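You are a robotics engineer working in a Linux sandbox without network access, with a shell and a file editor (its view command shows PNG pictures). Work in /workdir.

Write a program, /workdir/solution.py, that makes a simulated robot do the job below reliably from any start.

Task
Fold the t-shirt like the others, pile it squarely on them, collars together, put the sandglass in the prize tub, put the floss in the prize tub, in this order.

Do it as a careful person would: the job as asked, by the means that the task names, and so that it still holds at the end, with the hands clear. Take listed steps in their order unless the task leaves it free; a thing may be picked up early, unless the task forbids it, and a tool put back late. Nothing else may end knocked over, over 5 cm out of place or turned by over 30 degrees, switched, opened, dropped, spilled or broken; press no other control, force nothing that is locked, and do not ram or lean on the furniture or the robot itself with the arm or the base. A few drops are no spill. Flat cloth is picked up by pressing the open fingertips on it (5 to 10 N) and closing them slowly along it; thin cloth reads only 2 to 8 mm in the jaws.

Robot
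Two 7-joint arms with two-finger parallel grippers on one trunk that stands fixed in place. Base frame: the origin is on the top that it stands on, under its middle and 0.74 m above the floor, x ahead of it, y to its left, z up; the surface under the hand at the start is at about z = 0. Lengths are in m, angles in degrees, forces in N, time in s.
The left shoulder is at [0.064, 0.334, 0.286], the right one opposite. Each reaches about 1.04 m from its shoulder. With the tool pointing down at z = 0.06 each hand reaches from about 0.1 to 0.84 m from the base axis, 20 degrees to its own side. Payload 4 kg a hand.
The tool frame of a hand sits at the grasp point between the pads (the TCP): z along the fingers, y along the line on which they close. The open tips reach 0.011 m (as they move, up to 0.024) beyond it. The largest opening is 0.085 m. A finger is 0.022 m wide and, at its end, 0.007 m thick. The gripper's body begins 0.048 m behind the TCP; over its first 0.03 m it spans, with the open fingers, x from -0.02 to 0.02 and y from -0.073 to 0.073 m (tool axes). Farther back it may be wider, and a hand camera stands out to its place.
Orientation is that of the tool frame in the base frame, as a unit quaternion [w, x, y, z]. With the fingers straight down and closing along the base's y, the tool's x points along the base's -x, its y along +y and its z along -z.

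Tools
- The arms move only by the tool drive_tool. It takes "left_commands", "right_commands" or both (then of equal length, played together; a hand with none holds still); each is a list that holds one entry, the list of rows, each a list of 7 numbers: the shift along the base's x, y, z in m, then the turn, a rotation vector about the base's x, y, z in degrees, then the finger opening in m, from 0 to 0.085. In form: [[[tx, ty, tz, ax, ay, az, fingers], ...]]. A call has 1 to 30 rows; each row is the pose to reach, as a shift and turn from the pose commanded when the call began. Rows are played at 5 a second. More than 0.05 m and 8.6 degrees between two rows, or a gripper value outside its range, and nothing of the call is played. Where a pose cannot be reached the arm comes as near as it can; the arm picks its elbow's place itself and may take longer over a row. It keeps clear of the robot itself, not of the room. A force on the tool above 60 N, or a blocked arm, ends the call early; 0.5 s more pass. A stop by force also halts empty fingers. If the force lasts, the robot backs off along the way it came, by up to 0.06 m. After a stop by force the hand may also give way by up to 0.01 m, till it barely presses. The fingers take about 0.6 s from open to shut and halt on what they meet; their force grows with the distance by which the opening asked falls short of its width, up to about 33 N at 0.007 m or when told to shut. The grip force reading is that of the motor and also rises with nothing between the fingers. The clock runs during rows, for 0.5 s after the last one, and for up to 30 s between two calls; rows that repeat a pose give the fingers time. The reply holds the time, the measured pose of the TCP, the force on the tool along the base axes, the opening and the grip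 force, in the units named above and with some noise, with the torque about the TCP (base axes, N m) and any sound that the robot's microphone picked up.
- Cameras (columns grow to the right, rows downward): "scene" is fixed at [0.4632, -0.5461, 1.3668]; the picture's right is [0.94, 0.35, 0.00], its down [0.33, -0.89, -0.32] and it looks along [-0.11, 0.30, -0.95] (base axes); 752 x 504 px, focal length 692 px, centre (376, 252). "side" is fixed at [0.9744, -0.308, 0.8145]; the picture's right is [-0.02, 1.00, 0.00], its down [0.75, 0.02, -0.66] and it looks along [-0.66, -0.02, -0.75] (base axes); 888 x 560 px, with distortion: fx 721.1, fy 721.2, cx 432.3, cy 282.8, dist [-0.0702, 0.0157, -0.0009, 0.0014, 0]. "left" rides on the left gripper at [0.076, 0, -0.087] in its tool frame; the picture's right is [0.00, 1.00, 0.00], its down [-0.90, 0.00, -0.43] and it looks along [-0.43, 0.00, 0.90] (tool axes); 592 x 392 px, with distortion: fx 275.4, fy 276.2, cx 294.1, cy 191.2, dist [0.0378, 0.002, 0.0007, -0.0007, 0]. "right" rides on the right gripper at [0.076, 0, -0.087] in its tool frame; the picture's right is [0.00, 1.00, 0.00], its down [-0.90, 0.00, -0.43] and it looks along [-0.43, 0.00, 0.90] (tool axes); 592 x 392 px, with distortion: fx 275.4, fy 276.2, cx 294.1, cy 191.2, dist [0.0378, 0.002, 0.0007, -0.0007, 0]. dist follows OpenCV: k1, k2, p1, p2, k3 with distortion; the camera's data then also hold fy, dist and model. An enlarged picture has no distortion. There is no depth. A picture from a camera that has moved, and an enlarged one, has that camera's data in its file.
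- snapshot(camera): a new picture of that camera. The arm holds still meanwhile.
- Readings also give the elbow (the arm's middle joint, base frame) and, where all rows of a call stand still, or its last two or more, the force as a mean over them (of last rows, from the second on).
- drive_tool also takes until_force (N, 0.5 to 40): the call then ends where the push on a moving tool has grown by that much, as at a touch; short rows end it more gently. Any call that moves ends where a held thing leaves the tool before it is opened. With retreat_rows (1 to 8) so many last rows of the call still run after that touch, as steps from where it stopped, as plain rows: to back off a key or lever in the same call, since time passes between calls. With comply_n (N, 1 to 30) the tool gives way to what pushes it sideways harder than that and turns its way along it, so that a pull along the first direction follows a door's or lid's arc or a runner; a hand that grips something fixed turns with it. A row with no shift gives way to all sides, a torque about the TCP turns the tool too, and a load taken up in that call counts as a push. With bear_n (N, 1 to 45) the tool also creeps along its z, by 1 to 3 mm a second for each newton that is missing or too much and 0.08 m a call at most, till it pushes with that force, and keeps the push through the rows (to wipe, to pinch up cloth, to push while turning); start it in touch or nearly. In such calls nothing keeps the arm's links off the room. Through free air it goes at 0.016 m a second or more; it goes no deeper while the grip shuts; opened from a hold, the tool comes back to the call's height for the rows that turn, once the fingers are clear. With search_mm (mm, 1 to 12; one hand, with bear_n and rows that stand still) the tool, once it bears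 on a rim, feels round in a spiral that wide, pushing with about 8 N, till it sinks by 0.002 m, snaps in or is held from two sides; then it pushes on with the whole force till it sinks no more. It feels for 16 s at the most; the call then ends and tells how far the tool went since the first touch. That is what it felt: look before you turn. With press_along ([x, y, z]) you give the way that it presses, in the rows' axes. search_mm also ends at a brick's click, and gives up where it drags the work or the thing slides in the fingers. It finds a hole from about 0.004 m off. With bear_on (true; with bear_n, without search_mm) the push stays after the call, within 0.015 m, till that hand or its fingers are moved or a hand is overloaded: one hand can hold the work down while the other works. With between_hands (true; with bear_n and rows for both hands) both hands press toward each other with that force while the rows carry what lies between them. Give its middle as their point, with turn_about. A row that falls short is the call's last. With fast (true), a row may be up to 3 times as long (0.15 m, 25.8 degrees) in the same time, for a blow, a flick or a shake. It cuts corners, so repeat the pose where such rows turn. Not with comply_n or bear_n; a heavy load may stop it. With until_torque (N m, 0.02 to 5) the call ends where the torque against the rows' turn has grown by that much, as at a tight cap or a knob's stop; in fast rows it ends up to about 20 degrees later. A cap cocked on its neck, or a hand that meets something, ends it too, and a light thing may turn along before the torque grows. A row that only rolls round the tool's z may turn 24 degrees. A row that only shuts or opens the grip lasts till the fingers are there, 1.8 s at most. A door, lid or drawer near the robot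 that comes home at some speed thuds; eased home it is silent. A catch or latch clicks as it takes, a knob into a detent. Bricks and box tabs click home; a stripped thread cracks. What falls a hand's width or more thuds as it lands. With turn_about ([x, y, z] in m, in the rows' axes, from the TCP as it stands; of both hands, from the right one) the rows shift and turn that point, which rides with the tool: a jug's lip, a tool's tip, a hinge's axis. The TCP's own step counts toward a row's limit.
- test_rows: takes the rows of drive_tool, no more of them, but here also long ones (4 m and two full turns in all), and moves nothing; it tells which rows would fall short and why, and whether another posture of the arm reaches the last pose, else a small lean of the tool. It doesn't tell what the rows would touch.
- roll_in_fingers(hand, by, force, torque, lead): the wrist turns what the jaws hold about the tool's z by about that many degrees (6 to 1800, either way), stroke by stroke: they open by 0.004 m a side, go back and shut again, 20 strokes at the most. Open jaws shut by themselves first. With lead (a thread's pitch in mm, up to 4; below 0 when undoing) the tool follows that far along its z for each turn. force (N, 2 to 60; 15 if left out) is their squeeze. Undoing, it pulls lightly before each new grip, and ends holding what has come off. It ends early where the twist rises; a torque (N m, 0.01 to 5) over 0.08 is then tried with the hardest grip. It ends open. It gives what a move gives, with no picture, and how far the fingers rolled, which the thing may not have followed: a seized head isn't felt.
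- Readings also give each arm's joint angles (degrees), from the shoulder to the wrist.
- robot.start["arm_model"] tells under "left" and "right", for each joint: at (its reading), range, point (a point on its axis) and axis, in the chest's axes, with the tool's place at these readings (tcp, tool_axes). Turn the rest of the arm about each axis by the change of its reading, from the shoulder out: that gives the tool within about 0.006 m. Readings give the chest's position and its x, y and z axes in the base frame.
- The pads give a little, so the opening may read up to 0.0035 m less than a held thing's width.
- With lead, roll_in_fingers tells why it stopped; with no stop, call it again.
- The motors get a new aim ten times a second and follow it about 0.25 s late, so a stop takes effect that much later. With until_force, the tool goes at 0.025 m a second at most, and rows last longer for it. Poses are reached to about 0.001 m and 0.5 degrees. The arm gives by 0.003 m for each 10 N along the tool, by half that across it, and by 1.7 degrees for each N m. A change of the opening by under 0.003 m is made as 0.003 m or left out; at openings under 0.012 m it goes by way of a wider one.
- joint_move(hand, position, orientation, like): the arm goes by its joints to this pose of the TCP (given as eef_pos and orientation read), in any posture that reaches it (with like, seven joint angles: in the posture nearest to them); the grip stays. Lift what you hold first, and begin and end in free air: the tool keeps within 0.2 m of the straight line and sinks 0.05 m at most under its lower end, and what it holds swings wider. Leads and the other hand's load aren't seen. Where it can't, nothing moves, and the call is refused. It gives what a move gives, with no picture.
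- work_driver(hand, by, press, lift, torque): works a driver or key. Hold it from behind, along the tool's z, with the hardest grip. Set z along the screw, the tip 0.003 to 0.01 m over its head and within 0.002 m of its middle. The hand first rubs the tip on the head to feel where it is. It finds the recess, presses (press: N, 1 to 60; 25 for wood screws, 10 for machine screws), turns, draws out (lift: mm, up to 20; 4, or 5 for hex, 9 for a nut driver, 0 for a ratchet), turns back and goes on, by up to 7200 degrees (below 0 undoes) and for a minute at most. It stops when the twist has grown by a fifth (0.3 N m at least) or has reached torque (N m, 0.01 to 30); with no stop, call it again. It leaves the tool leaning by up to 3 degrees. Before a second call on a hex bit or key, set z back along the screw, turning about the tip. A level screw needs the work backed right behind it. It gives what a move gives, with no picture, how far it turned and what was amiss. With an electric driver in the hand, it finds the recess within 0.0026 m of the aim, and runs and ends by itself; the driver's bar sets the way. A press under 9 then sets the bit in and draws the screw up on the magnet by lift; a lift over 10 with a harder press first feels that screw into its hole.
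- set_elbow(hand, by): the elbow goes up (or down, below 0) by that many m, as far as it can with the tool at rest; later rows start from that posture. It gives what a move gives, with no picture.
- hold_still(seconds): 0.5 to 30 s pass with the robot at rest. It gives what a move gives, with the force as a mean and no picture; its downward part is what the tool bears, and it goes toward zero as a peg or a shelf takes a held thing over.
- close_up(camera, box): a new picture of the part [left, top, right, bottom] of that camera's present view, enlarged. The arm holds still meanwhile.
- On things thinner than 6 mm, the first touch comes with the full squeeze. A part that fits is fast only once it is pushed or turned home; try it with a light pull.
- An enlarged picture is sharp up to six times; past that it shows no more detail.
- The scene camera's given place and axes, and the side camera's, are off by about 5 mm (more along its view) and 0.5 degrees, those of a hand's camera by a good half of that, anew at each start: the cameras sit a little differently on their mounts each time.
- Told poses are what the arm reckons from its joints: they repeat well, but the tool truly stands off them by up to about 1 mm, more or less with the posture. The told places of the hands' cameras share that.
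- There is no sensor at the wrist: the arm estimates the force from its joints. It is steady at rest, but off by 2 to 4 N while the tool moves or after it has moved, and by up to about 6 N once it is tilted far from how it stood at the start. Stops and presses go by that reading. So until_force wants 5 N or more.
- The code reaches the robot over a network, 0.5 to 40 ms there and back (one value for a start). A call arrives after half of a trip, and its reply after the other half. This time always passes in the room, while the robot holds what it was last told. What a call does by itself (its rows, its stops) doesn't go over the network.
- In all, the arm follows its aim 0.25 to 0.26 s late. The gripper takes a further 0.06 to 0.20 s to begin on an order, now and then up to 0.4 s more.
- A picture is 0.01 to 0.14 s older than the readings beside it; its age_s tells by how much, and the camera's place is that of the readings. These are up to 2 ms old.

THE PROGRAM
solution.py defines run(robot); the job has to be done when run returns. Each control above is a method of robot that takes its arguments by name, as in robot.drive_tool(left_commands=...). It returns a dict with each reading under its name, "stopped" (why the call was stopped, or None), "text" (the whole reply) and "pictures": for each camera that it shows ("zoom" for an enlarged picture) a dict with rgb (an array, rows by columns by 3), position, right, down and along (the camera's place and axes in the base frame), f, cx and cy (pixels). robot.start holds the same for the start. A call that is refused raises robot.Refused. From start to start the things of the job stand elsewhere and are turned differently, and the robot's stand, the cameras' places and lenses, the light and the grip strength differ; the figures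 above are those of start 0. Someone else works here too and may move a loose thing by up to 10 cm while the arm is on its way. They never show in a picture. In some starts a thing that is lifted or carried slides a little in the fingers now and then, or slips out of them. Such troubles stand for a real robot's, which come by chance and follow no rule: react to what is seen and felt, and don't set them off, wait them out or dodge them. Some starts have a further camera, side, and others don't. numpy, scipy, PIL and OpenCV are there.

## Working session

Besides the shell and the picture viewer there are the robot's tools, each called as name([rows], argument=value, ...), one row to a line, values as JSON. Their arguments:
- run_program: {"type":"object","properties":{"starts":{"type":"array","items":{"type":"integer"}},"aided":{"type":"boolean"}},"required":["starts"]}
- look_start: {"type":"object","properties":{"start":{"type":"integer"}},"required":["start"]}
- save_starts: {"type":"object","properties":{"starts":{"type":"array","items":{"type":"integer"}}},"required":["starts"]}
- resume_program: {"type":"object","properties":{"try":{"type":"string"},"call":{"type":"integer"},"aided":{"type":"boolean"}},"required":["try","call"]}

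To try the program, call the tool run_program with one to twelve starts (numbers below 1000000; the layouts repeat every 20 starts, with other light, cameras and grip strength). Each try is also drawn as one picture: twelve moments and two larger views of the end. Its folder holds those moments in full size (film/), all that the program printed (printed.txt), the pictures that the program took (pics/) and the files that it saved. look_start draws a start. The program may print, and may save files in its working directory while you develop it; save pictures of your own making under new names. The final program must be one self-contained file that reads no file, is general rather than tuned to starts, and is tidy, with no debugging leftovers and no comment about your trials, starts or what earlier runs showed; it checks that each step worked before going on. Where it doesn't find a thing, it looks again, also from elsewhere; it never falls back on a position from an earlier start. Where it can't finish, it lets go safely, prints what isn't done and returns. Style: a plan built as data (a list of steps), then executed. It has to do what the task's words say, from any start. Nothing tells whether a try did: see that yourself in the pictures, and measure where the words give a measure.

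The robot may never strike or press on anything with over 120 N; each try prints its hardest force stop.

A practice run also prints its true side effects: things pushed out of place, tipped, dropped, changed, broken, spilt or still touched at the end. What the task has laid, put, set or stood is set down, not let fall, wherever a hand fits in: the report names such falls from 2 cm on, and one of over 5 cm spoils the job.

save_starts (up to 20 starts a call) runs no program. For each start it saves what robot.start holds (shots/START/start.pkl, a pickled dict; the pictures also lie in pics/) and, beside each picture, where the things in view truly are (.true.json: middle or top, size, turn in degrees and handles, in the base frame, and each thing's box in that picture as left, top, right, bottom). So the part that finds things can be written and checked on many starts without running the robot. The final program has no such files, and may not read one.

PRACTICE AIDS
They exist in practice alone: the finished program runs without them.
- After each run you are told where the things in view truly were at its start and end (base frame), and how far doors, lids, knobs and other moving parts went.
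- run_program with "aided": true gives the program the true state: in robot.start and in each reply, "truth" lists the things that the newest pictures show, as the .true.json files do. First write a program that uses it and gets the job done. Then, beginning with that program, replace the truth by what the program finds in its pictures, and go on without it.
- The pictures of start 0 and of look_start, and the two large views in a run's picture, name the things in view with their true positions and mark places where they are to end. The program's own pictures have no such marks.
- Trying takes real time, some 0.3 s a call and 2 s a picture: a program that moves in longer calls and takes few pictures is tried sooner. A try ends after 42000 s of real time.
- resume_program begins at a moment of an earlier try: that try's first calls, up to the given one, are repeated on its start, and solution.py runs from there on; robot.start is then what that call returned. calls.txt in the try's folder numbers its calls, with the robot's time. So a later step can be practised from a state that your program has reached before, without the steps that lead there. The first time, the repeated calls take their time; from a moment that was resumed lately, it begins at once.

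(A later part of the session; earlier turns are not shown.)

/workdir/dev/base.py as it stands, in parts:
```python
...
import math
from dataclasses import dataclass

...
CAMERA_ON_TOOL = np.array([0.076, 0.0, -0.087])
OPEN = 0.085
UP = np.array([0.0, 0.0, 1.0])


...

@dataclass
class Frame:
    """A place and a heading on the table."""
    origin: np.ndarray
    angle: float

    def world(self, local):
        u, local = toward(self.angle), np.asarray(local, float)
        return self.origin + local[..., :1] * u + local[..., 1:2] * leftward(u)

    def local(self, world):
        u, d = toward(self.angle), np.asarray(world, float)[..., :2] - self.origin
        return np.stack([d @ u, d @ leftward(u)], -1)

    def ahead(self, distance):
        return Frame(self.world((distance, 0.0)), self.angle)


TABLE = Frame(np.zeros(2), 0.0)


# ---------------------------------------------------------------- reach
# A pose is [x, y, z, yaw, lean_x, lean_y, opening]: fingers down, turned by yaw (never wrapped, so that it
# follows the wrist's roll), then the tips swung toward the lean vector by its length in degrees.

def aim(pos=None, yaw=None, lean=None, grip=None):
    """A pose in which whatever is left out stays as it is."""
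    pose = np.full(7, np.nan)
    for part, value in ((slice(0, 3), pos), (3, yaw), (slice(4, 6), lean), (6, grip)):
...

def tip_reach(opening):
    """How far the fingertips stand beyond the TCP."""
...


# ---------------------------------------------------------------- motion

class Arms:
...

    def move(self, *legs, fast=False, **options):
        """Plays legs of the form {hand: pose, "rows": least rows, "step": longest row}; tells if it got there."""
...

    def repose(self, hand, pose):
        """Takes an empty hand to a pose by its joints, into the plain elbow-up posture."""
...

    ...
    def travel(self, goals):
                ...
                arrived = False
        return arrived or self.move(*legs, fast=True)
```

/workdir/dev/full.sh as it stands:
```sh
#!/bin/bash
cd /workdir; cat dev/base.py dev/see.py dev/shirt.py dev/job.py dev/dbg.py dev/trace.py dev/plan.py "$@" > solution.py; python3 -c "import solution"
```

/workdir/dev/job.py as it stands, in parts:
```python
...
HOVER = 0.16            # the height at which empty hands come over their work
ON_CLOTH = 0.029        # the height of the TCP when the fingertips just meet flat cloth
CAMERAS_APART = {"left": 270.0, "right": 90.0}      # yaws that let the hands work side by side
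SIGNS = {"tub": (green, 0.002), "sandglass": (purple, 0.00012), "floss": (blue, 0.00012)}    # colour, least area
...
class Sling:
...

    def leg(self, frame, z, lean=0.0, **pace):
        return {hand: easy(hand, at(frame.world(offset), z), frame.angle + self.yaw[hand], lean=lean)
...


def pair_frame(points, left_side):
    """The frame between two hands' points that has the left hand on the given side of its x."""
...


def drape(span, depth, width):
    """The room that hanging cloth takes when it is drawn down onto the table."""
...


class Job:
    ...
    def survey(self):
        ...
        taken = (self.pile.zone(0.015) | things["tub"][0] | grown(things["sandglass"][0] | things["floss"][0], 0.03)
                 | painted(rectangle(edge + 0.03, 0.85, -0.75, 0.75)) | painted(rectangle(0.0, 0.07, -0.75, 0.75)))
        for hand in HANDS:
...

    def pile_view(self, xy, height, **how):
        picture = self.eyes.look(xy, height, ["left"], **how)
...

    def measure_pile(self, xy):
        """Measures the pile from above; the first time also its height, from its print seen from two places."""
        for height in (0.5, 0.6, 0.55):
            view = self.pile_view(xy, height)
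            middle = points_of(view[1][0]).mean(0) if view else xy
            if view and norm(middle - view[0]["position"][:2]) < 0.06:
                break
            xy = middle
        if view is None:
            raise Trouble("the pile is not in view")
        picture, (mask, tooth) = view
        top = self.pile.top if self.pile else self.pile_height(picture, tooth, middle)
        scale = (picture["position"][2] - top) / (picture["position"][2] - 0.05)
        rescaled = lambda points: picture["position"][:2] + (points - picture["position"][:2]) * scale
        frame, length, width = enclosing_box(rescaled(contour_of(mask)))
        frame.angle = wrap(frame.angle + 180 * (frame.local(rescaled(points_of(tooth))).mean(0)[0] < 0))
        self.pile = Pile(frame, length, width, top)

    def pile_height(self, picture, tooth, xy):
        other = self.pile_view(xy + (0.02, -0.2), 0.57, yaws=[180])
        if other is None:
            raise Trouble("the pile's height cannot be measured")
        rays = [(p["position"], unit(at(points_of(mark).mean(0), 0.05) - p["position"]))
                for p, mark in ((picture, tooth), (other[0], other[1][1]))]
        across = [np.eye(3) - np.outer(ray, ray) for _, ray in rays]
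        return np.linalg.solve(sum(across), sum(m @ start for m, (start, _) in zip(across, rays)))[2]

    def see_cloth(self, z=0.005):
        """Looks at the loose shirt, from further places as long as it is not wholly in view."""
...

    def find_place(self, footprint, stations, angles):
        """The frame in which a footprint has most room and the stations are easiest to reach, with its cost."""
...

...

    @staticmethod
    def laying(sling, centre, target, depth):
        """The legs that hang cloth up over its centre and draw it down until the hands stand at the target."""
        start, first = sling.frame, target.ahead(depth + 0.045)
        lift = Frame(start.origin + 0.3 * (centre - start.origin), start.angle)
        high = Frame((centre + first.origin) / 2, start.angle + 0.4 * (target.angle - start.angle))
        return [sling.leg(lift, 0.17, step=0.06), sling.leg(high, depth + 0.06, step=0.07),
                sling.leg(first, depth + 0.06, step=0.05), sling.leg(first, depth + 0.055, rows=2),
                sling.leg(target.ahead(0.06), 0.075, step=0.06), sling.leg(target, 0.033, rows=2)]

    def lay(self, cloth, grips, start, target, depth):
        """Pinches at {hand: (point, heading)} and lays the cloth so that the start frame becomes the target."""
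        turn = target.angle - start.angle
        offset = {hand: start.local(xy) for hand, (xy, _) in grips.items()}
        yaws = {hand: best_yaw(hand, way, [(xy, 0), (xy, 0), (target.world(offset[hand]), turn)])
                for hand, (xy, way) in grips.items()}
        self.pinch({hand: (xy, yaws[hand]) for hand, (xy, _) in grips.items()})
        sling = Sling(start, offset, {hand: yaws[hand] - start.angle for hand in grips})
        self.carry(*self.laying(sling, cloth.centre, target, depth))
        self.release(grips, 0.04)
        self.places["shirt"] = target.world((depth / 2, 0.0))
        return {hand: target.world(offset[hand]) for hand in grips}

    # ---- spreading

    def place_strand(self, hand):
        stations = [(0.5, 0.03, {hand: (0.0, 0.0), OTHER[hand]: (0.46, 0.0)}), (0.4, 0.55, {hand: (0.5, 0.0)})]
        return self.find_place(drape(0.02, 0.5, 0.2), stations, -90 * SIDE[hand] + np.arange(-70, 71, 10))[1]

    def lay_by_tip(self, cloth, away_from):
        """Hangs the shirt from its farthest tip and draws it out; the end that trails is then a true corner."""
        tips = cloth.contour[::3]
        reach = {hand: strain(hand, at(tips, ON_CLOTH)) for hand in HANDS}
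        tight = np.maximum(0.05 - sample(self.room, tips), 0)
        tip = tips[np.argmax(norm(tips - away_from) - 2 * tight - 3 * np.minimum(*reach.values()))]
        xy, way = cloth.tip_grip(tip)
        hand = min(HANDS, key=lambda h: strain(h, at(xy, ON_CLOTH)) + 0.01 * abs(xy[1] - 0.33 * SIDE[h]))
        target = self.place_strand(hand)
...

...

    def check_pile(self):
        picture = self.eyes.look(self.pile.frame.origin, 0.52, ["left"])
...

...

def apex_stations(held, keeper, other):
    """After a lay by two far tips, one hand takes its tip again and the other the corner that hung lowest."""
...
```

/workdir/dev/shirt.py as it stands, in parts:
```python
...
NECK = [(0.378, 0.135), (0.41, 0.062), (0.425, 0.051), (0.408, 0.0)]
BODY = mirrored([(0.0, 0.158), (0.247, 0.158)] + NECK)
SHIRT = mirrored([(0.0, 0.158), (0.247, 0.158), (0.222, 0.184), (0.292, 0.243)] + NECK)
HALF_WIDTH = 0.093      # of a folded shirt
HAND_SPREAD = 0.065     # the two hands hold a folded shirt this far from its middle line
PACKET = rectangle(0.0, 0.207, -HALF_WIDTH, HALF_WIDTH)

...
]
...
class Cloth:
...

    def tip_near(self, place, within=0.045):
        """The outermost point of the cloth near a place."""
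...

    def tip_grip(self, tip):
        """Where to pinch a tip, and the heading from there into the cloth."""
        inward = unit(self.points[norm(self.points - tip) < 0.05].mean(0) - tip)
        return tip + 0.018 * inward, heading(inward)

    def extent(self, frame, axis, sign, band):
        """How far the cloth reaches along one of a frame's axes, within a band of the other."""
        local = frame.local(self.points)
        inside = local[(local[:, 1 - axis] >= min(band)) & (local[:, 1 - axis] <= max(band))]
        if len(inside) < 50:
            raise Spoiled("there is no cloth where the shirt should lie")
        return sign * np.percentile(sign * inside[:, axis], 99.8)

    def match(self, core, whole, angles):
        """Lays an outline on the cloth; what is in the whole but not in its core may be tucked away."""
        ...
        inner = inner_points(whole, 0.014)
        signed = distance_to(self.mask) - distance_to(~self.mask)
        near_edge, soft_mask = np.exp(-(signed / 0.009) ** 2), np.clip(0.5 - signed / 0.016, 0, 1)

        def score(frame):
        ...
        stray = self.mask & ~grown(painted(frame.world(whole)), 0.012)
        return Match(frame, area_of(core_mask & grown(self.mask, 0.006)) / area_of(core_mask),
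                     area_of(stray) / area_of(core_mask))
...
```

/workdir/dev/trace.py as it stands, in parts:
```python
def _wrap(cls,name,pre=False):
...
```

View /workdir/v/m.png

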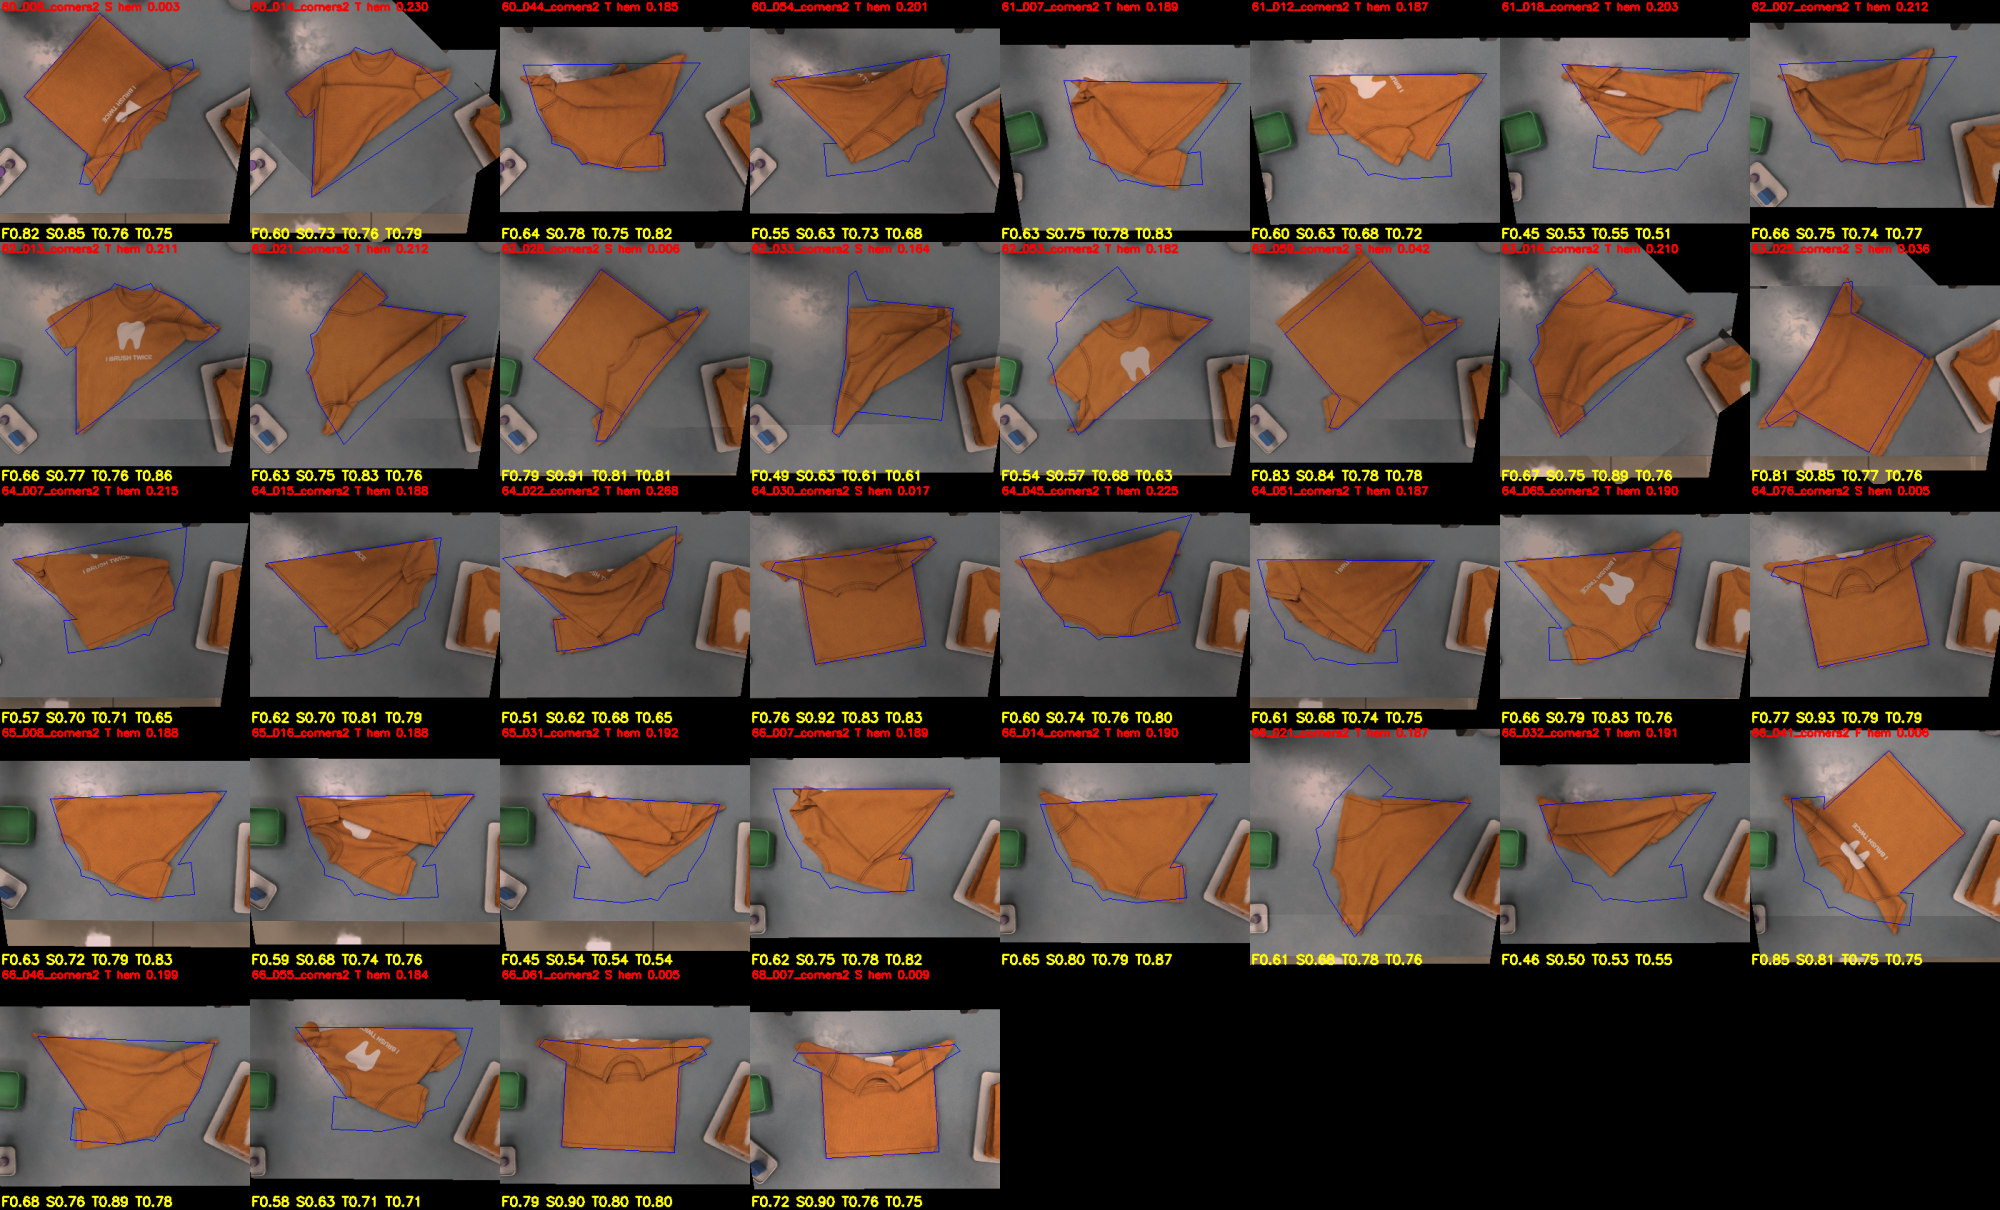

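```bash
cd /workdir; mkdir -p old; cp -r dev old/dev_015; python3 - <<'E'
import re
b=open('dev/base.py').read()
b=b.replace('from dataclasses import dataclass','from dataclasses import dataclass, replace')
b=b.replace('OPEN = 0.085\n','OPEN = 0.085\nTIP = 0.024             # how far the shut fingertips stand beyond the TCP\n')
i=b.index('def tip_reach'); j=b.index('# ---------------------------------------------------------------- motion')
b=b[:i]+b[j:]
i=b.index('    def move(self, *legs'); j=b.index('    def repose')
b=b[:i]+'''    def commands(self, tracks):
        return {hand + "_commands": self.rows(hand, track) for hand, track in tracks.items()}

    def move(self, *legs, fast=False, **options):
        """Plays legs of the form {hand: pose, "rows": least rows, "step": longest row}; tells if it got there."""
        tracks = self.tracks(legs, fast)
        if fast:
            options["fast"] = True
        for first in range(0, len(next(iter(tracks.values()))), 30):
            part = {hand: track[first:first + 30] for hand, track in tracks.items()}
            self.last = self.robot.drive_tool(**self.commands(part), **options)
            short = any(norm(self.position(hand) - track[-1][:3]) > 0.012 for hand, track in part.items())
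            for hand, track in part.items():
                self.pose[hand] = track[-1].copy()
                if short or self.last["stopped"] or "bear_n" in options:
                    self.sync(hand)
                    self.pose[hand][2] -= GIVE * options.get("bear_n", 0)
            if short or self.last["stopped"]:
                return False
        return True

    def reaches(self, *legs):
        """Whether the robot finds the whole of a path in reach."""
        tracks = self.tracks(legs, fast=True)
        count = len(next(iter(tracks.values())))
        picks = np.linspace(0, count - 1, min(count, 30)).round().astype(int)
        try:
            reply = self.robot.test_rows(**self.commands({hand: np.array(t)[picks] for hand, t in tracks.items()}))
        except self.robot.Refused:
            return False
        return "fall short" not in reply["text"]

'''+b[j:]
b=b.replace('''        return arrived or self.move(*legs, fast=True)
''','''        arrived = arrived or self.move(*legs, fast=True)
        for hand in goals:
            self.pose[hand][:3] = self.position(hand)
        return arrived
''')
b=b.replace('OPEN = 0.085\n','OPEN = 0.085\nGIVE = 0.0006           # how far a pressing hand stands off its aim, for each newton\n')
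open('dev/base.py','w').write(b)

s=open('dev/shirt.py').read()
s=s.replace('''BODY = mirrored([(0.0, 0.158), (0.247, 0.158)] + NECK)
SHIRT = mirrored([(0.0, 0.158), (0.247, 0.158), (0.222, 0.184), (0.292, 0.243)] + NECK)
''','''SLEEVE = [(0.247, 0.158), (0.222, 0.184), (0.292, 0.243)]
BODY = mirrored([(0.0, 0.158), SLEEVE[0]] + NECK)
SHIRT = mirrored([(0.0, 0.158)] + SLEEVE + NECK)
HEM_CORNERS, SLEEVE_TIPS = mirrored([(0.0, 0.158)]), mirrored(SLEEVE[-1:])
LAID_BY_SLEEVES = mirrored([(0.0, 0.158), (0.24, 0.158), (0.28, 0.235), (0.3, 0.22), (0.285, 0.0)])
LAID_ASKEW = SHIRT[3:]      # from one sleeve and the opposite corner of the hem
''')
i=s.index('@dataclass\nclass Match'); j=s.index('    def tip_near')
s=s[:i]+'''@dataclass
class Match:
    """How an outline lies on the cloth: the share of it that is covered, and the cloth's share outside it."""
    frame: Frame
    cover: float
    stray: float

    @property
    def fit(self):
        return self.cover - self.stray


class Cloth:
    """The loose shirt as seen from above."""

    def __init__(self, blob):
        self.mask = filled(blob)
        self.print = print_on(self.mask, blob)
        self.points, self.contour = points_of(self.mask), contour_of(self.mask)
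        self.centre = self.points.mean(0)
        self.outside = distance_to(self.mask) - distance_to(~self.mask)

    def hem_error(self, frame):
        """How far the cloth's edge is at most from the hem and the lower sides of a shirt in this frame."""
        rim = outline_points(rectangle(0.0, 0.2, -0.158, 0.158), 0.01)
        return np.abs(sample(self.outside, frame.world(rim[rim[:, 0] < 0.12]), 1)).max()

'''+s[j:]
i=s.index('    def tip_grip'); j=s.index('    def extent')
s=s[:i]+'''    def tip_grip(self, tip):
        """A pinch on a tip, across the line from there into the cloth."""
        inward = unit(self.points[norm(self.points - tip) < 0.05].mean(0) - tip)
        return Grip(tip + 0.018 * inward, heading(inward))

    def hem_grips(self, frame):
        """Pinches on the hem next to its left and right corners."""
        left, right = (self.tip_near(corner, 0.03) for corner in frame.world(HEM_CORNERS))
        hem, inset = Frame((left + right) / 2, heading(left - right) - 90), norm(left - right) / 2 - 0.018
        return [edge_grip(hem.world((self.extent(hem, 0, -1, (b - 0.008, b + 0.008)), b)), hem.angle, hem.angle + 90)
                for b in (inset, -inset)]

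'''+s[j:]
s=s.replace('''        signed = distance_to(self.mask) - distance_to(~self.mask)
        near_edge, soft_mask = np.exp(-(signed / 0.009) ** 2), np.clip(0.5 - signed / 0.016, 0, 1)
''','''        near_edge, soft_mask = np.exp(-(self.outside / 0.009) ** 2), np.clip(0.5 - self.outside / 0.016, 0, 1)
''')
s=s.replace('def match(self, core, whole, angles):','def match(self, core, whole, angles=range(0, 360, 6)):')
s=s.replace('grown(self.mask, 0.006)','(self.outside < 0.006)')
s=s.replace('''@dataclass
class Match''','''@dataclass
class Grip:
    """A pinch: where the fingertips shut and, on an edge, the way into the cloth and the tilt that way."""
    xy: np.ndarray
    yaw: float
    opening: float = 0.04
    inward: tuple = (0.0, 0.0)
    tilt: float = 0.0

    def pose(self, hand, z, share=1.0):
        """The pose with a share of the opening left; on an edge the inner finger keeps its place."""
        lean = least_lean(hand, at(self.xy, ON_CLOTH), self.yaw, np.multiply(self.inward, self.tilt), 15)
        xy = self.xy - np.multiply(self.inward, share * self.opening / 2) - TIP * np.radians(lean)
        return aim(at(xy, z), self.yaw, lean, share * self.opening)


def edge_grip(edge, inward, yaw, bite=BITE, tilt=5.0):
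    """A pinch with one finger down on the table outside an edge, which it sweeps against the other."""
    return Grip(edge + bite * toward(inward), yaw, bite + 0.012, toward(inward), tilt)


@dataclass
class Match''')
s=s.replace('PACKET = rectangle','''BITE = 0.026            # how much of an edge a pinch takes
ON_CLOTH = 0.029        # the height of the TCP when the fingertips just meet flat cloth
PACKET = rectangle''')
open('dev/shirt.py','w').write(s)

t=open('dev/job.py').read()
t=t.replace('ON_CLOTH = 0.029        # the height of the TCP when the fingertips just meet flat cloth\n','')
i=t.index('    def leg(self, frame, z, lean=0.0'); j=t.index('def pair_frame')
t=t[:i]+'''    @staticmethod
    def of(grips, frame):
        return Sling(frame, {hand: frame.local(grip.xy) for hand, grip in grips.items()},
                     {hand: grip.yaw - frame.angle for hand, grip in grips.items()})

    def path(self, *stops, z=ON_CLOTH):
        """The legs through some stops (frame, height, outward lean, longest step); a repeated stop is a pause."""
        now, legs = np.r_[self.frame.origin, z, self.frame.angle, 0.0], []
        for frame, z, lean, step in stops:
            goal = np.r_[frame.origin, z, frame.angle, lean]
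            count = math.ceil(max(norm((goal - now)[:3]) / step, abs(goal[3] - now[3]) / 12, 1))
            for p in np.linspace(now, goal, count + 1)[1:]:
                legs.append({hand: easy(hand, at(Frame(p[:2], p[3]).world(offset), p[2]), p[3] + self.yaw[hand], lean=p[4])
                             for hand, offset in self.offset.items()})
            now = goal
        return legs

    def laying(self, centre, target, depth, z=ON_CLOTH):
        """The legs that hang cloth up over its centre and draw it down until the hands stand at the target."""
        start, first = self.frame, target.ahead(depth + 0.045)
        lift = Frame(start.origin + 0.3 * (centre - start.origin), start.angle)
        high = Frame((centre + first.origin) / 2, start.angle + 0.4 * (target.angle - start.angle))
        hanging, down = (first, depth + 0.05, 0, 0.05), (target, 0.031, 0, 0.04)
        return self.path((lift, max(z, 0.17), 0, 0.06), (high, depth + 0.055, 0, 0.07), hanging, hanging, hanging,
                         (target.ahead(0.06), 0.072, 0, 0.06), down, down, z=z)


@dataclass
class Lay:
    """A way to lay the shirt: with these pinches, so that the start frame between them becomes the target."""
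    cost: float
    grips: dict
    start: Frame
    target: Frame


'''+t[j:]
i=t.index('def pair_frame'); j=t.index('def drape')
t=t[:i]+'''def pair_frame(grips, left_side=1):
    """The frame between two hands' pinches that has the left hand on the given side of its x."""
    left, right = (grips[hand].xy for hand in HANDS)
    return Frame((left + right) / 2, 90 + wrap(heading(left - right) - 90) - 90 * left_side)


def grip_effort(grips):
    """How awkward it is to reach some pinches, and more so with the left hand to the right of the other."""
    points = {hand: grip.xy for hand, grip in grips.items()}
    crossing = max(points["right"][1] - points["left"][1], 0) if len(points) == 2 else 0
    return effort(TABLE, [(2.0, ON_CLOTH, points)]) + 0.6 * crossing


def laying_stations(held, depth):
    return [(0.5, 0.03, held), (0.8, depth + 0.05, {hand: np.add(xy, (depth + 0.04, 0)) for hand, xy in held.items()})]


'''+t[j:]
t=t.replace('painted(rectangle(edge + 0.03, 0.85','painted(rectangle(edge + 0.015, 0.85')
i=t.index('    def pile_view'); j=t.index('    def see_cloth')
t=t[:i]+'''    def measure_pile(self, xy):
        """Measures the pile from straight above; the first time a fingertip also feels how high it is."""
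        for height in (0.5, 0.6, 0.55, 0.62):
            picture = self.eyes.look(xy, height, ["left"])
            found = folded_shirts(*top_view([picture], 0.05))
            if found:
                mask, tooth = min(found, key=lambda shirt: norm(points_of(shirt[0]).mean(0) - xy))
                xy = points_of(mask).mean(0)
                if norm(xy - picture["position"][:2]) < 0.06:
                    break
        if not found:
            raise Trouble("the pile is not in view")
        top, eye = self.pile.top if self.pile else self.feel_height("left", xy), picture["position"]
        outline, mark = (eye[:2] + (points - eye[:2]) * (eye[2] - top) / (eye[2] - 0.05)
                         for points in (contour_of(mask), points_of(tooth)))
        frame, length, width = enclosing_box(outline)
        frame.angle = wrap(frame.angle + 180 * (frame.local(mark).mean(0)[0] < 0))
        self.pile = Pile(frame, length, width, top)

    def feel_height(self, hand, xy):
        above = easy(hand, at(xy, 0.135), 180.0, 0.0)
        if not (self.arms.travel({hand: above}) and self.touch_down(hand, 0.035, 0.003)):
            raise Trouble("the pile's height cannot be felt")
        top = self.arms.position(hand)[2] - TIP
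        self.arms.move({hand: above}, fast=True)
        return top

'''+t[j:]
i=t.index('    def find_place'); j=t.index('    def check_pile')
t=t[:i]+'''    def find_places(self, footprint, stations, angles):
        """For each angle the frame in which a footprint has room and the stations are easy to reach, with its cost."""
        points = np.vstack([outline_points(footprint, 0.03), inner_points(footprint, 0.05)])
        for angle in angles:
            room = sample(self.room, Frame(PLACES[:, None], angle).world(points)).min(1)
            cost = 2 * np.maximum(0.025 - room, 0) + 0.15 * np.maximum(0.08 - room, 0) + 5e-5 * abs(wrap(angle, 90))
            likely = np.argsort(cost)[:400]
            cost = cost[likely] + effort(Frame(PLACES[likely], angle), stations)
            yield cost.min(), Frame(PLACES[likely[np.argmin(cost)]], angle)

    def has_room(self, grips):
        return all(sample(self.room, grip.xy[None])[0] > 0.025 for grip in grips)

    # ---- taking cloth up and laying it down

    def ready_for(self, grips, legs):
        """Brings the hands over their pinches; tells if these and the path after them are in reach."""
        above, down = ({hand: grip.pose(hand, z) for hand, grip in grips.items()} for z in (HOVER, ON_CLOTH))
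        return self.arms.travel({hand: rest_pose(hand) for hand in HANDS} | above) and self.arms.reaches(down, *legs)

    def pinch(self, grips, level=0.0):
        """Presses the open fingertips on the cloth and closes them slowly along it."""
        z = level + ON_CLOTH
        self.arms.move(*({hand: grip.pose(hand, height) for hand, grip in grips.items()} for height in (z + 0.03, z)),
                       fast=True)
        closing = [{hand: grip.pose(hand, z, share) + np.r_[0.0006, 0.0006, np.zeros(5)] * (-1) ** k
                    for hand, grip in grips.items()} for k, share in enumerate((0.75, 0.5, 0.3, 0.0, 0.0))]
        self.arms.move({hand: aim() for hand in grips} | {"rows": 2}, *closing, bear_n=7)
        self.arms.laden.update({hand: True for hand in grips})
        if len(self.holders()) < len(grips):
            self.release(grips)
            raise Trouble("the fingers missed the cloth")

    def holders(self):
        return [hand for hand in HANDS if self.arms.laden[hand] and self.arms.opening(hand) > 0.0012]

    def release(self, hands, opening=0.03, sweep=(0.0, 0.0), rise=0.0):
        """Opens the hands and lifts them; a sweep before that smooths a pinched edge out."""
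        ends = {hand: self.arms.pose[hand][:3] + at(sweep, rise) for hand in hands}
        clear = {hand: easy(hand, end + (0.12 - rise) * UP, self.arms.pose[hand][3]) for hand, end in ends.items()}
        swept = [{hand: aim(end) for hand, end in ends.items()} | {"step": 0.015 + rise / 2}] if any(sweep) else []
        self.arms.move({hand: aim(grip=opening) for hand in hands}, *swept, clear, fast=True)
        self.arms.laden.update({hand: False for hand in hands})

    def carry(self, legs):
        """Moves held cloth; if that fails, what is still held is laid down in the open."""
        hands = self.holders()
        if not self.arms.move(*legs, fast=True) or self.holders() != hands:
            self.lay_aside()
            raise Spoiled("the shirt slipped or the arms were held up")

    def lay_aside(self):
        keeper = self.holders()[:1]
        free = [hand for hand in HANDS if self.arms.laden[hand] and hand not in keeper]
        if free:
            self.release(free)
            self.arms.travel({hand: rest_pose(hand) for hand in free})
        for hand in keeper:
            pose = self.arms.pose[hand].copy()
            for _, target in sorted(self.strand_places(hand), key=lambda place: place[0]):
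                sling = Sling.of({hand: Grip(pose[:2], pose[3])}, Frame(pose[:2], target.angle))
                legs = sling.laying(pose[:2], target, 0.49, pose[2])
                if self.arms.reaches(*legs) and self.arms.move(*legs, fast=True):
                    self.release(keeper)
                    return

    def lay(self, cloth, options, depth):
        """Lays the shirt in the easiest of some ways that is in reach; gives where the hands let go."""
        for option in sorted(options, key=lambda option: option.cost)[:8]:
            start, target = option.start, option.target
            ends = {hand: target.world(start.local(grip.xy)) for hand, grip in option.grips.items()}
            grips = {hand: replace(grip, yaw=best_yaw(hand, grip.yaw, [(grip.xy, 0), (ends[hand], target.angle - start.angle)]))
                     for hand, grip in option.grips.items()}
            legs = Sling.of(grips, start).laying(cloth.centre, target, depth)
            if self.ready_for(grips, legs):
                self.pinch(grips)
                self.carry(legs)
                by_edge = any(grip.tilt for grip in grips.values())
                self.release(grips, 0.024 if by_edge else 0.04, -SWEEP * by_edge * toward(target.angle))
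                self.places["shirt"] = target.world((depth / 2 - 0.02, 0.0))
                return list(ends.values())
        return None

    # ---- spreading

    def strand_places(self, hand):
        stations = laying_stations({hand: (0.0, 0.0)}, 0.49) + [(0.5, 0.03, {hand: (0, 0), OTHER[hand]: (0.46, 0)})]
        return self.find_places(drape(0.02, 0.5, 0.2), stations, -90 * SIDE[hand] + np.arange(-70, 71, 10))

    def lay_by_tip(self, cloth, away_from):
        """Hangs the shirt from its farthest tip and draws it out; the end that trails is then a true corner."""
        tips, options = cloth.contour[::3], []
        for hand in HANDS:
            merit = (norm(tips - away_from) - 2 * np.maximum(0.05 - sample(self.room, tips), 0)
                     - 3 * strain(hand, at(tips, ON_CLOTH)) - 0.01 * np.abs(tips[:, 1] - SHOULDER[hand][1]))
            grip = cloth.tip_grip(tips[np.argmax(merit)])
            places = sorted(self.strand_places(hand), key=lambda place: place[0])[:4]
            options += [Lay(0.3 * cost - merit.max(), {hand: grip},
                            Frame(grip.xy, target.angle + wrap(grip.yaw - target.angle)), target) for cost, target in places]
        return self.lay(cloth, options, 0.49)

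    def lay_by_corners(self, cloth, corners):
        """Hangs the shirt from two of its tips and draws it down toward the robot."""
        grips = [cloth.tip_grip(corner) for corner in corners]
        if not self.has_room(grips):
            return None
        span = norm(grips[0].xy - grips[1].xy)
        stations = laying_stations({hand: (0.0, SIDE[hand] * span / 2) for hand in HANDS}, 0.33)
        stations.append((0.7, 0.03, {hand: (0.29, SIDE[hand] * 0.15) for hand in HANDS}))
        places = sorted(self.find_places(drape(span, 0.33, 0.38), stations, range(-50, 51, 10)), key=lambda place: place[0])
        orders = [dict(zip(hands, grips)) for hands in itertools.permutations(HANDS)]
        return self.lay(cloth, [Lay(cost + grip_effort(taken), taken, pair_frame(taken), target)
                                for taken in orders for cost, target in places[:4]], 0.33)

    def lay_by_hem(self, cloth, frame):
        """Lays the shirt from its hem's corners: ready to fold, or else turned a quarter toward that."""
        grips = cloth.hem_grips(frame)
        if not self.has_room(grips):
            return None
        half, options = norm(grips[0].xy - grips[1].xy) / 2, []
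        face_down, other = (dict(zip(hands, grips[::-1 if self.face_up(cloth, frame) else 1]))
                            for hands in itertools.permutations(HANDS))
        for taken, side, final in ((face_down, 1, True), (other, QUARTER, False)):
            held = {hand: (BITE, side * SIDE[hand] * half) for hand in HANDS}
            if final:
                footprint, stations, angles = ROOM_TO_FOLD, FOLD_STATIONS, range(-40, 41, 5)
            else:
                footprint, stations = SHIRT, [(1.0, 0.03, {hand: held[OTHER[hand]] for hand in HANDS})]
                angles = np.array([0, 10, 170, 180]) - 90 * side
            places = self.find_places(footprint, laying_stations(held, 0.41) + stations, angles)
            options += [Lay(cost + grip_effort(taken) + 0.15 * (not final), taken, pair_frame(taken, side), target.ahead(BITE))
                        for cost, target in sorted(places, key=lambda place: place[0])[:4]]
        return self.lay(cloth, options, 0.41)

    @staticmethod
    def face_up(cloth, frame):
        chest = painted(frame.world(rectangle(0.17, 0.27, -0.08, 0.08)))
        return area_of(cloth.print & chest) > 0.0005

    def spread(self):
        """Unfolds the shirt corner by corner until it lies flat and face down with its hem toward the robot."""
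        self.survey()
        done, ends = [None, None], None
        for _ in range(16):
            cloth = self.see_cloth()
            whole = cloth.match(BODY, SHIRT)
            flat = whole.cover > 0.985 and whole.stray < 0.012 and cloth.hem_error(whole.frame) < 0.014
            if (flat and not self.face_up(cloth, whole.frame) and abs(whole.frame.angle) < 50
                    and effort(whole.frame, FOLD_STATIONS) < 0.12):
                self.shirt = whole.frame
                return
            anchor, ends = cloth.tip_near(ends[0]) if done[-1] == "tip" else cloth.centre, None
            for how, lay, handle in self.next_lays(cloth, whole, flat, anchor, done):
                ends = lay(cloth, handle)
                if ends:
                    done.append(how)
                    break
            else:
                raise Trouble("no way to lay the shirt is in reach")
        raise Trouble("the shirt does not come to lie flat")

    def next_lays(self, cloth, whole, flat, anchor, done):
        """The lays that suit the cloth's shape, the most advanced first: (name, skill, what it takes hold of)."""
        shapes = [whole] + [cloth.match(outline, outline)
                            for outline in (LAID_BY_SLEEVES, LAID_ASKEW, LAID_ASKEW * (1, -1)) if 0.5 < whole.cover < 0.9]
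        hem = min((shape.frame for shape in shapes[:2]), key=cloth.hem_error)
        if cloth.hem_error(hem) < 0.02 and whole.cover > 0.65 and (flat or done[-1] != "hem") and done[-4:] != ["hem"] * 4:
            yield "hem", self.lay_by_hem, hem
        best = max(shapes, key=lambda shape: shape.fit)
        if best.fit > 0.68 and done[-1] != "tip" and done[-2:] != ["sleeves"] * 2:
            yield "sleeves", self.lay_by_corners, [cloth.tip_near(tip) for tip in best.frame.world(SLEEVE_TIPS)]
        farthest = cloth.contour[np.argmax(norm(cloth.contour - anchor))]
        if done[-1] == "tip" and norm(farthest - anchor) > 0.43:
            yield "ends", self.lay_by_corners, [anchor, farthest]
        yield "tip", self.lay_by_tip, anchor

    # ---- folding

    def see_shirt(self, core, whole, z, least_cover=0.93, most_stray=0.04):
        """Looks at the shirt, which must have the given outline, and updates its frame."""
        cloth = self.see_cloth(z)
        match = cloth.match(core, whole, self.shirt.angle + np.arange(-24, 25, 6))
        if match.cover < least_cover or match.stray > most_stray:
            raise Spoiled("the shirt has not the shape that it should have by now")
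        self.shirt = match.frame
        return cloth

    def fold_over(self, starts, ends, yaws, inward, end_height):
        """Lays an edge over from the start points to the end points, in the shirt's frame, with the cloth hanging plumb."""
        inward, grips, legs = self.shirt.angle + inward, {}, []
        for hand, xy in starts.items():
            xy = self.shirt.world(xy)
            grips[hand] = edge_grip(xy, inward, within_wrist(hand, xy, self.shirt.angle + yaws[hand]))
        ways = {hand: self.shirt.world(xy) - BITE * toward(inward) - grips[hand].xy for hand, xy in ends.items()}
        count = 2 * max(3, round(max(map(norm, ways.values())) / 0.05))
        for share in np.linspace(0, 1, count + 1)[np.r_[1:count + 1, count]]:
            low, rise = ON_CLOTH + (end_height - ON_CLOTH) * share, 0.88 * min(share, 1 - share)
            legs.append({hand: easy(hand, at(grip.xy + ways[hand] * share, low + rise * norm(ways[hand])), grip.yaw)
                         for hand, grip in grips.items()})
        if not self.ready_for(grips, legs):
            raise Spoiled("the fold is out of reach")
        self.pinch(grips)
        self.carry(legs)
        self.release(grips, 0.024, SWEEP * toward(inward))

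    def fold_side(self, side, done):
        """Folds one side with its sleeve onto the back; the sides that are done lie folded already."""
        cloth = self.see_shirt(folded(BODY, done), folded(SHIRT, done), 0.005)
        local = self.shirt.local(cloth.contour)
        sleeve = local[(local[:, 0] > 0.29) & (local[:, 0] < 0.32)]
        tip = sleeve[np.argmax(sleeve @ (0.1, side))]
        near, far = HANDS if side < 0 else HANDS[::-1]
        starts = {near: (0.018, cloth.extent(self.shirt, 1, side, (0.01, 0.035))), far: tip - (0.0, 0.004 * side)}
        ends = {hand: (a, 2 * side * (HALF_WIDTH - 0.006) - b) for hand, (a, b) in starts.items()}
        self.fold_over(starts, ends, {near: 180, far: 180}, -90 * side, 0.036)

    def fold_half(self):
        """Folds the collar end over onto the hem, which brings the front of the shirt on top."""
        strip = folded(BODY, (-1, 1))
        cloth = self.see_shirt(strip, strip, 0.01)
        lines = {hand: SIDE[hand] * HAND_SPREAD for hand in HANDS}
        starts = {hand: (cloth.extent(self.shirt, 0, 1, (b, b + 0.01 * SIDE[hand])), b) for hand, b in lines.items()}
        ends = {hand: (cloth.extent(self.shirt, 0, -1, (b - 0.01, b + 0.01)) + 0.005, b) for hand, b in lines.items()}
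        self.fold_over(starts, ends, CAMERAS_APART, 180, 0.038)
        self.places["shirt"] = self.shirt.world((0.1, 0.0))

    def pile_up(self):
        """Lifts the folded shirt by its collar end and draws it down onto the pile, fold first."""
        self.measure_pile(self.pile.frame.origin)
        cloth = self.see_shirt(PACKET, PACKET, 0.015, 0.9, 0.06)
        if area_of(cloth.print) < 0.003:
            raise Spoiled("the print does not show on the folded shirt")
        frame, bite, grips = self.shirt, 0.036, {}
        for hand in HANDS:
            b = SIDE[hand] * HAND_SPREAD
            edge = frame.world((cloth.extent(frame, 0, -1, (b - 0.01, b + 0.01)), b))
            grips[hand] = edge_grip(edge, frame.angle, frame.angle + CAMERAS_APART[hand], bite)
        start, end, top = frame.ahead(bite), self.pile.frame.ahead(-0.094), self.pile.top
        over, down = (end.ahead(0.225), top + 0.275, 0, 0.05), (end, top + 0.037, 25, 0.03)
        legs = Sling.of(grips, start).path(
            (start.ahead(0.045), 0.13, 0, 0.05), (start.ahead(0.155), 0.25, 0, 0.05),
            (start.ahead(0.165), top + 0.275, 0, 0.05), over, over, over,
            (end.ahead(0.215), top + 0.216, 0, 0.03), (end.ahead(0.06), top + 0.086, 15, 0.03), down, down)
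        if not self.ready_for(grips, legs):
            raise Trouble("the way to the pile is out of reach")
        self.pinch(grips)
        self.carry(legs)
        self.release(HANDS, 0.03, -0.02 * toward(end.angle), 0.1)
        self.check_pile()

'''+t[j:]
i=t.index('def apex_stations'); t=t[:i].rstrip()+'\n'
t=t.replace('CAMERAS_APART = {','SWEEP = 0.035           # how far the fingers smooth an edge that they have laid down\nQUARTER = 1\nCAMERAS_APART = {',1)
open('dev/job.py','w').write(t)
s=open('dev/shirt.py').read()
s=s.replace('LAID_BY_SLEEVES =','ROOM_TO_FOLD = mirrored([(0.0, 0.17), (0.22, 0.19), (0.29, 0.235), (0.44, 0.08)])\nLAID_BY_SLEEVES =',1)
open('dev/shirt.py','w').write(s)

r=open('dev/trace.py').read()
r=r.replace("for n in 'carry release touch_down still_at'.split(): _wrap(Job,n)","for n in 'carry release touch_down still_at feel_height ready_for'.split(): _wrap(Job,n)")
r=r.replace("lay_by_hem lay pinch","lay_by_hem pinch")
r=r.replace("((short(v.frame),short(v.cover),short(v.stray)) if isinstance(v,Match) else (","((short(v.frame),short(v.cover),short(v.stray)) if isinstance(v,Match) else (short(v.xy),short(float(v.yaw))) if isinstance(v,Grip) else (")
r=r.replace("LOG('  SHORT',self.last.get('text','')[:300].replace('\\n',' '))","LOG('  SHORT',self.last['stopped'],[l for l in self.last.get('text','').split('\\n') if 'short' in l or 'reach' in l])")
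r+='''
CAP=420
_see=Job.see_cloth
def _s(self,z=0.005):
    if self.arms.last['clock']>CAP and self.shirt is None or self.arms.last['clock']>CAP+150: raise Trouble('time cap')
    return _see(self,z)
Job.see_cloth=_s
_rc=Arms.reaches
def _r(self,*legs):
    tr=self.robot.test_rows; said=[]
    class R:
        Refused=self.robot.Refused
        def test_rows(_,**k):
            try: x=tr(**k)
            except R.Refused as e: said.append('refused '+str(e)); raise
            said.append(x['text']); return x
    rb=self.robot; self.robot=R()
    try: ok=_rc(self,*legs)
    finally: self.robot=rb
    if not ok: LOG('  UNREACH',said[0][:330].replace('\\n',' '))
    return ok
Arms.reaches=_r
_la=Sling.laying
def _l(self,centre,target,depth,z=ON_CLOTH):
    LOG('  laying',np.round(self.frame.origin,3),round(self.frame.angle),'->',np.round(target.origin,3),round(target.angle),{h:(np.round(self.offset[h],3).tolist(),round(self.yaw[h])) for h in self.offset})
    return _la(self,centre,target,depth,z)
Sling.laying=_l
_nl=Job.next_lays
def _n(self,cloth,whole,flat,anchor,done):
    LOG('  state cover %.3f stray %.3f hem %.3f flat %s up %s'%(whole.cover,whole.stray,cloth.hem_error(whole.frame),flat,self.face_up(cloth,whole.frame)))
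    for x in _nl(self,cloth,whole,flat,anchor,done):
        LOG('>> try',x[0]); yield x
Job.next_lays=_n
_rel=Job.release
def _rl(self,hands,*a,**k):
    LOG('  held',[self.arms.opening(h) for h in hands]); return _rel(self,hands,*a,**k)
Job.release=_rl
'''
open('dev/trace.py','w').write(r)
E
dev/full.sh; cat dev/mock.py
```

```text
import sys,os,json,pickle,glob,time
sys.path.insert(0,'/workdir'); sys.path.insert(0,'/workdir/dev')
os.makedirs('/tmp/900_start0',exist_ok=True); os.chdir('/tmp/900_start0')
import numpy as np,cv2
from scipy.spatial.transform import Rotation as R
import solution as S
from solution import *
from mont import mont
class Mock:
    class Refused(Exception): pass
    def __init__(s,n):
        s.T={t['name']:t for t in json.load(open(f'/workdir/runs/007_start{n}/truth1.json')) if 'centre' in t}
        s.edge={20:.679,21:.724,22:.726,23:.678,25:.632,27:.673,30:.731,32:.633,33:.747,34:.731,37:.73,39:.73}[n]
        s.p={'left':np.array([0.456,-0.058,0.37]),'right':np.array([0.43,-0.6,0.28])}; s.r={h:R.from_quat([0,1,0,0]) for h in HANDS}; s.o={h:0.085 for h in HANDS}
        s.c=np.array(s.T['orange t-shirt']['centre'][:2])+0.1*toward(np.arange(0,360,30))*np.array([1.3]+[1]*11)[:,None]; s.tooth=None; s.clock=0; s.worst=[]; s.obj=False
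        s.start=s.read()
    def read(s):
        d={'stopped':None,'clock':round(s.clock,1),'text':''}
        for h in HANDS:
            x,y,z,w=s.r[h].as_quat(); t=s.r[h].apply([0,0,1]); lean=unit(t[:2])*np.degrees(np.arccos(np.clip(-t[2],-1,1)))
            d.update({h+'_eef_pos':np.round(s.p[h],4).tolist(),h+'_orientation':[w,x,y,z],h+'_opening':max(s.o[h],0.004) if not s.obj or s.o[h]>0.02 else s.o[h]+0.008,h+'_joint angles':[0,20,0,80,0,80,SIDE[h]*outward(h,s.p[h])],h+'_elbow':skeleton(h,s.p[h],lean)[0].tolist()})
        return d
    def drive_tool(s,left_commands=None,right_commands=None,fast=False,**k):
        for h,c in (('left',left_commands),('right',right_commands)):
            if c is None: continue
            rows=np.array(c[0]); assert len(rows)<=30 and np.isfinite(rows).all(), rows
            prev=np.zeros(7)
            for row in rows:
                assert norm(row[:3]-prev[:3])<=(0.15 if fast else 0.05),row
                assert np.degrees((R.from_rotvec(row[3:6],degrees=True)*R.from_rotvec(prev[3:6],degrees=True).inv()).magnitude())<=(25.8 if fast else 8.6)
                assert 0<=row[6]<=0.085; prev=row
                t=(R.from_rotvec(row[3:6],degrees=True)*s.r[h]).apply([0,0,1]); lean=unit(t[:2])*np.degrees(np.arccos(np.clip(-t[2],-1,1)))
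                s.worst.append((round(float(strain(h,s.p[h]+row[:3],lean)),3),h,np.round(s.p[h]+row[:3],2).tolist(),round(float(norm(lean))),s.stage))
            s.p[h]=s.p[h]+rows[-1,:3]; s.r[h]=R.from_rotvec(rows[-1,3:6],degrees=True)*s.r[h]; s.o[h]=rows[-1,6]; n=len(rows)
        s.clock+=0.2*n+0.5
        return s.read()
    stage=''
    def layers(s):
        def box(t,k=1): return Frame(np.array(t['centre'][:2]),t['yaw']).world(rectangle(-t['size'][0]/2,t['size'][0]/2,-t['size'][1]/2,t['size'][1]/2)*k)
        T=s.T; p=T['folded orange t-shirt']; F=Frame(np.array(p['centre'][:2]),p['yaw']-90)
        L=[(rectangle(0,s.edge,-0.7,0.7),0,(130,150,160)),(box(p),0.052,(180,115,55)),(F.world(rectangle(0,0.09,-0.04,0.04)),0.052,(230,230,230)),(box(T['prize tub']),0.037,(80,150,95)),
           (np.array(T['sandglass']['centre'][:2])+0.0135*toward(np.arange(0,360,20)),0.076,(135,103,180)),(box(T['floss']),0.048,(65,120,190))]
        if s.c is not None: L.append((s.c,0.005,(180,115,55)))
        if s.tooth is not None: L.append((s.tooth,0.005,(230,230,230)))
        return L
    def close_up(s,camera,box):
        r=s.r[camera]; k=592/(box[2]-box[0])
        c=dict(position=s.p[camera]+r.apply(CAMERA_ON_TOOL),right=r.apply([0,1,0]),down=r.apply([-.903,0,-.429]),along=r.apply([-.429,0,.903]),f=275.4*k,cx=(294-box[0])*k,cy=(191-box[1])*k)
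        im=np.full((int((box[3]-box[1])*k),592,3),(150,148,135),np.uint8)
        from vis import project
        for poly,z,col in s.layers():
            uv=project(c,at(outline_points(poly,0.02) if z==0 else poly,z)); uv=uv[np.isfinite(uv).all(1)]
            if len(uv)>2: cv2.fillPoly(im,[np.clip(uv*16,-1e6,1e6).astype(np.int32)],col,cv2.LINE_AA,4)
        c['rgb']=im; return {'pictures':{'zoom':c}}
def go(n,face):
    m=Mock(n); shots=[]
    def draw(tag,job,pts=()):
        im=np.full(MAP_SHAPE+(3,),90,np.uint8)
        for poly,z,col in m.layers(): cv2.fillPoly(im,[to_cell(poly)[:,::-1].astype(np.int32)],col[::-1])
        for h in HANDS:
            cv2.circle(im,tuple(to_cell(SHOULDER[h])[::-1].astype(int).tolist()),46,(255,255,255),-1)
        for h,p in dict(pts).items(): cv2.putText(im,h[0].upper(),tuple(to_cell(p)[::-1].astype(int).tolist()),0,2,(0,0,255),4)
        cv2.putText(im,f'{n} {tag}',(200,60),0,2,(0,0,0),4); shots.append(im[:800,150:1400])
    lay=Job.lay; fo=Job.fold_over; cnt=[0]; pit=Job.touch_down; pu=Job.check_pile; gr=Job.grasp
    def lay2(self,cloth,grips,start,target,depth):
        m.stage='lay%d'%cnt[0]; r=lay(self,cloth,grips,start,target,depth); m.tooth=None
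        if cnt[0]==0: m.c=target.world([(-0.015,0),(0.3,0.08),(0.44,0.07),(0.47,0),(0.3,-0.08)])
        elif cnt[0]==1: m.c=target.world([(0,-0.24),(0.24,0.02),(0,0.24)])
        elif cnt[0]==2:
            far=min(r,key=lambda h:norm(r[h]-target.origin)*0+(h!=keep[0])); a=r[far]; b=r[OTHER[far]]
            sg=np.sign(target.local(b)[1]); F=Frame(b,target.angle-sg*(90-16)); F=Frame(F.world((-0.012,sg*0.148)),F.angle); m.c=F.world(SHIRT); m.tooth=F.world(rectangle(0.24,0.33,-.04,.04)) if face else None
        else: F=target.ahead(-0.012); m.c=F.world(SHIRT); m.F=F
        if cnt[0]==0: keep.append(list(r)[0])
        cnt[0]+=1; draw('lay',self,r); return r
    keep=[]
    def fo2(self,*a):
        m.stage='fold'; fo(self,*a); done.append(1); m.c=m.F.world([folded(SHIRT,(-1,)),folded(SHIRT,(-1,1)),PACKET][len(done)-1])
        if len(done)==3: m.tooth=m.F.world(rectangle(0.09,0.18,-.04,.04)); m.stage='pile'
    done=[]
    def pu2(self): m.c=m.tooth=None; pu(self); m.obj=True; m.stage='prize'
    def gr2(self,name,hand): m.name=name; return gr(self,name,hand)
    def td(self,hand,z,step):
        if self.arms.laden[hand]: m.T[m.name]['centre'][:2]=m.p[hand][:2]
        return pit(self,hand,z,step)
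    Job.lay,Job.fold_over,Job.check_pile,Job.touch_down,Job.grasp=lay2,fo2,pu2,td,gr2
    t=time.time()
    try: S.run(m)
    finally: Job.lay,Job.fold_over,Job.check_pile,Job.touch_down,Job.grasp=lay,fo,pu,pit,gr
    w={}
    for x in sorted(m.worst): w[x[-1]]=x[:-1]
    print(n,'clock',round(m.clock),'cpu',round(time.time()-t),'lays',cnt[0],{k:v for k,v in w.items() if v[0]>0.02},'lean',max(x[3] for x in m.worst),'effort',round(float(effort(m.F,FOLD_STATIONS)),3))
    return (shots+[shots[0]*0]*5)[:5]
if __name__=='__main__':
    open('log.txt','w'); ims=[]
    for k,n in enumerate(map(int,sys.argv[1:])): ims+=go(n,k%2)
    mont(ims,'/workdir/v/m.png',5,340)
```

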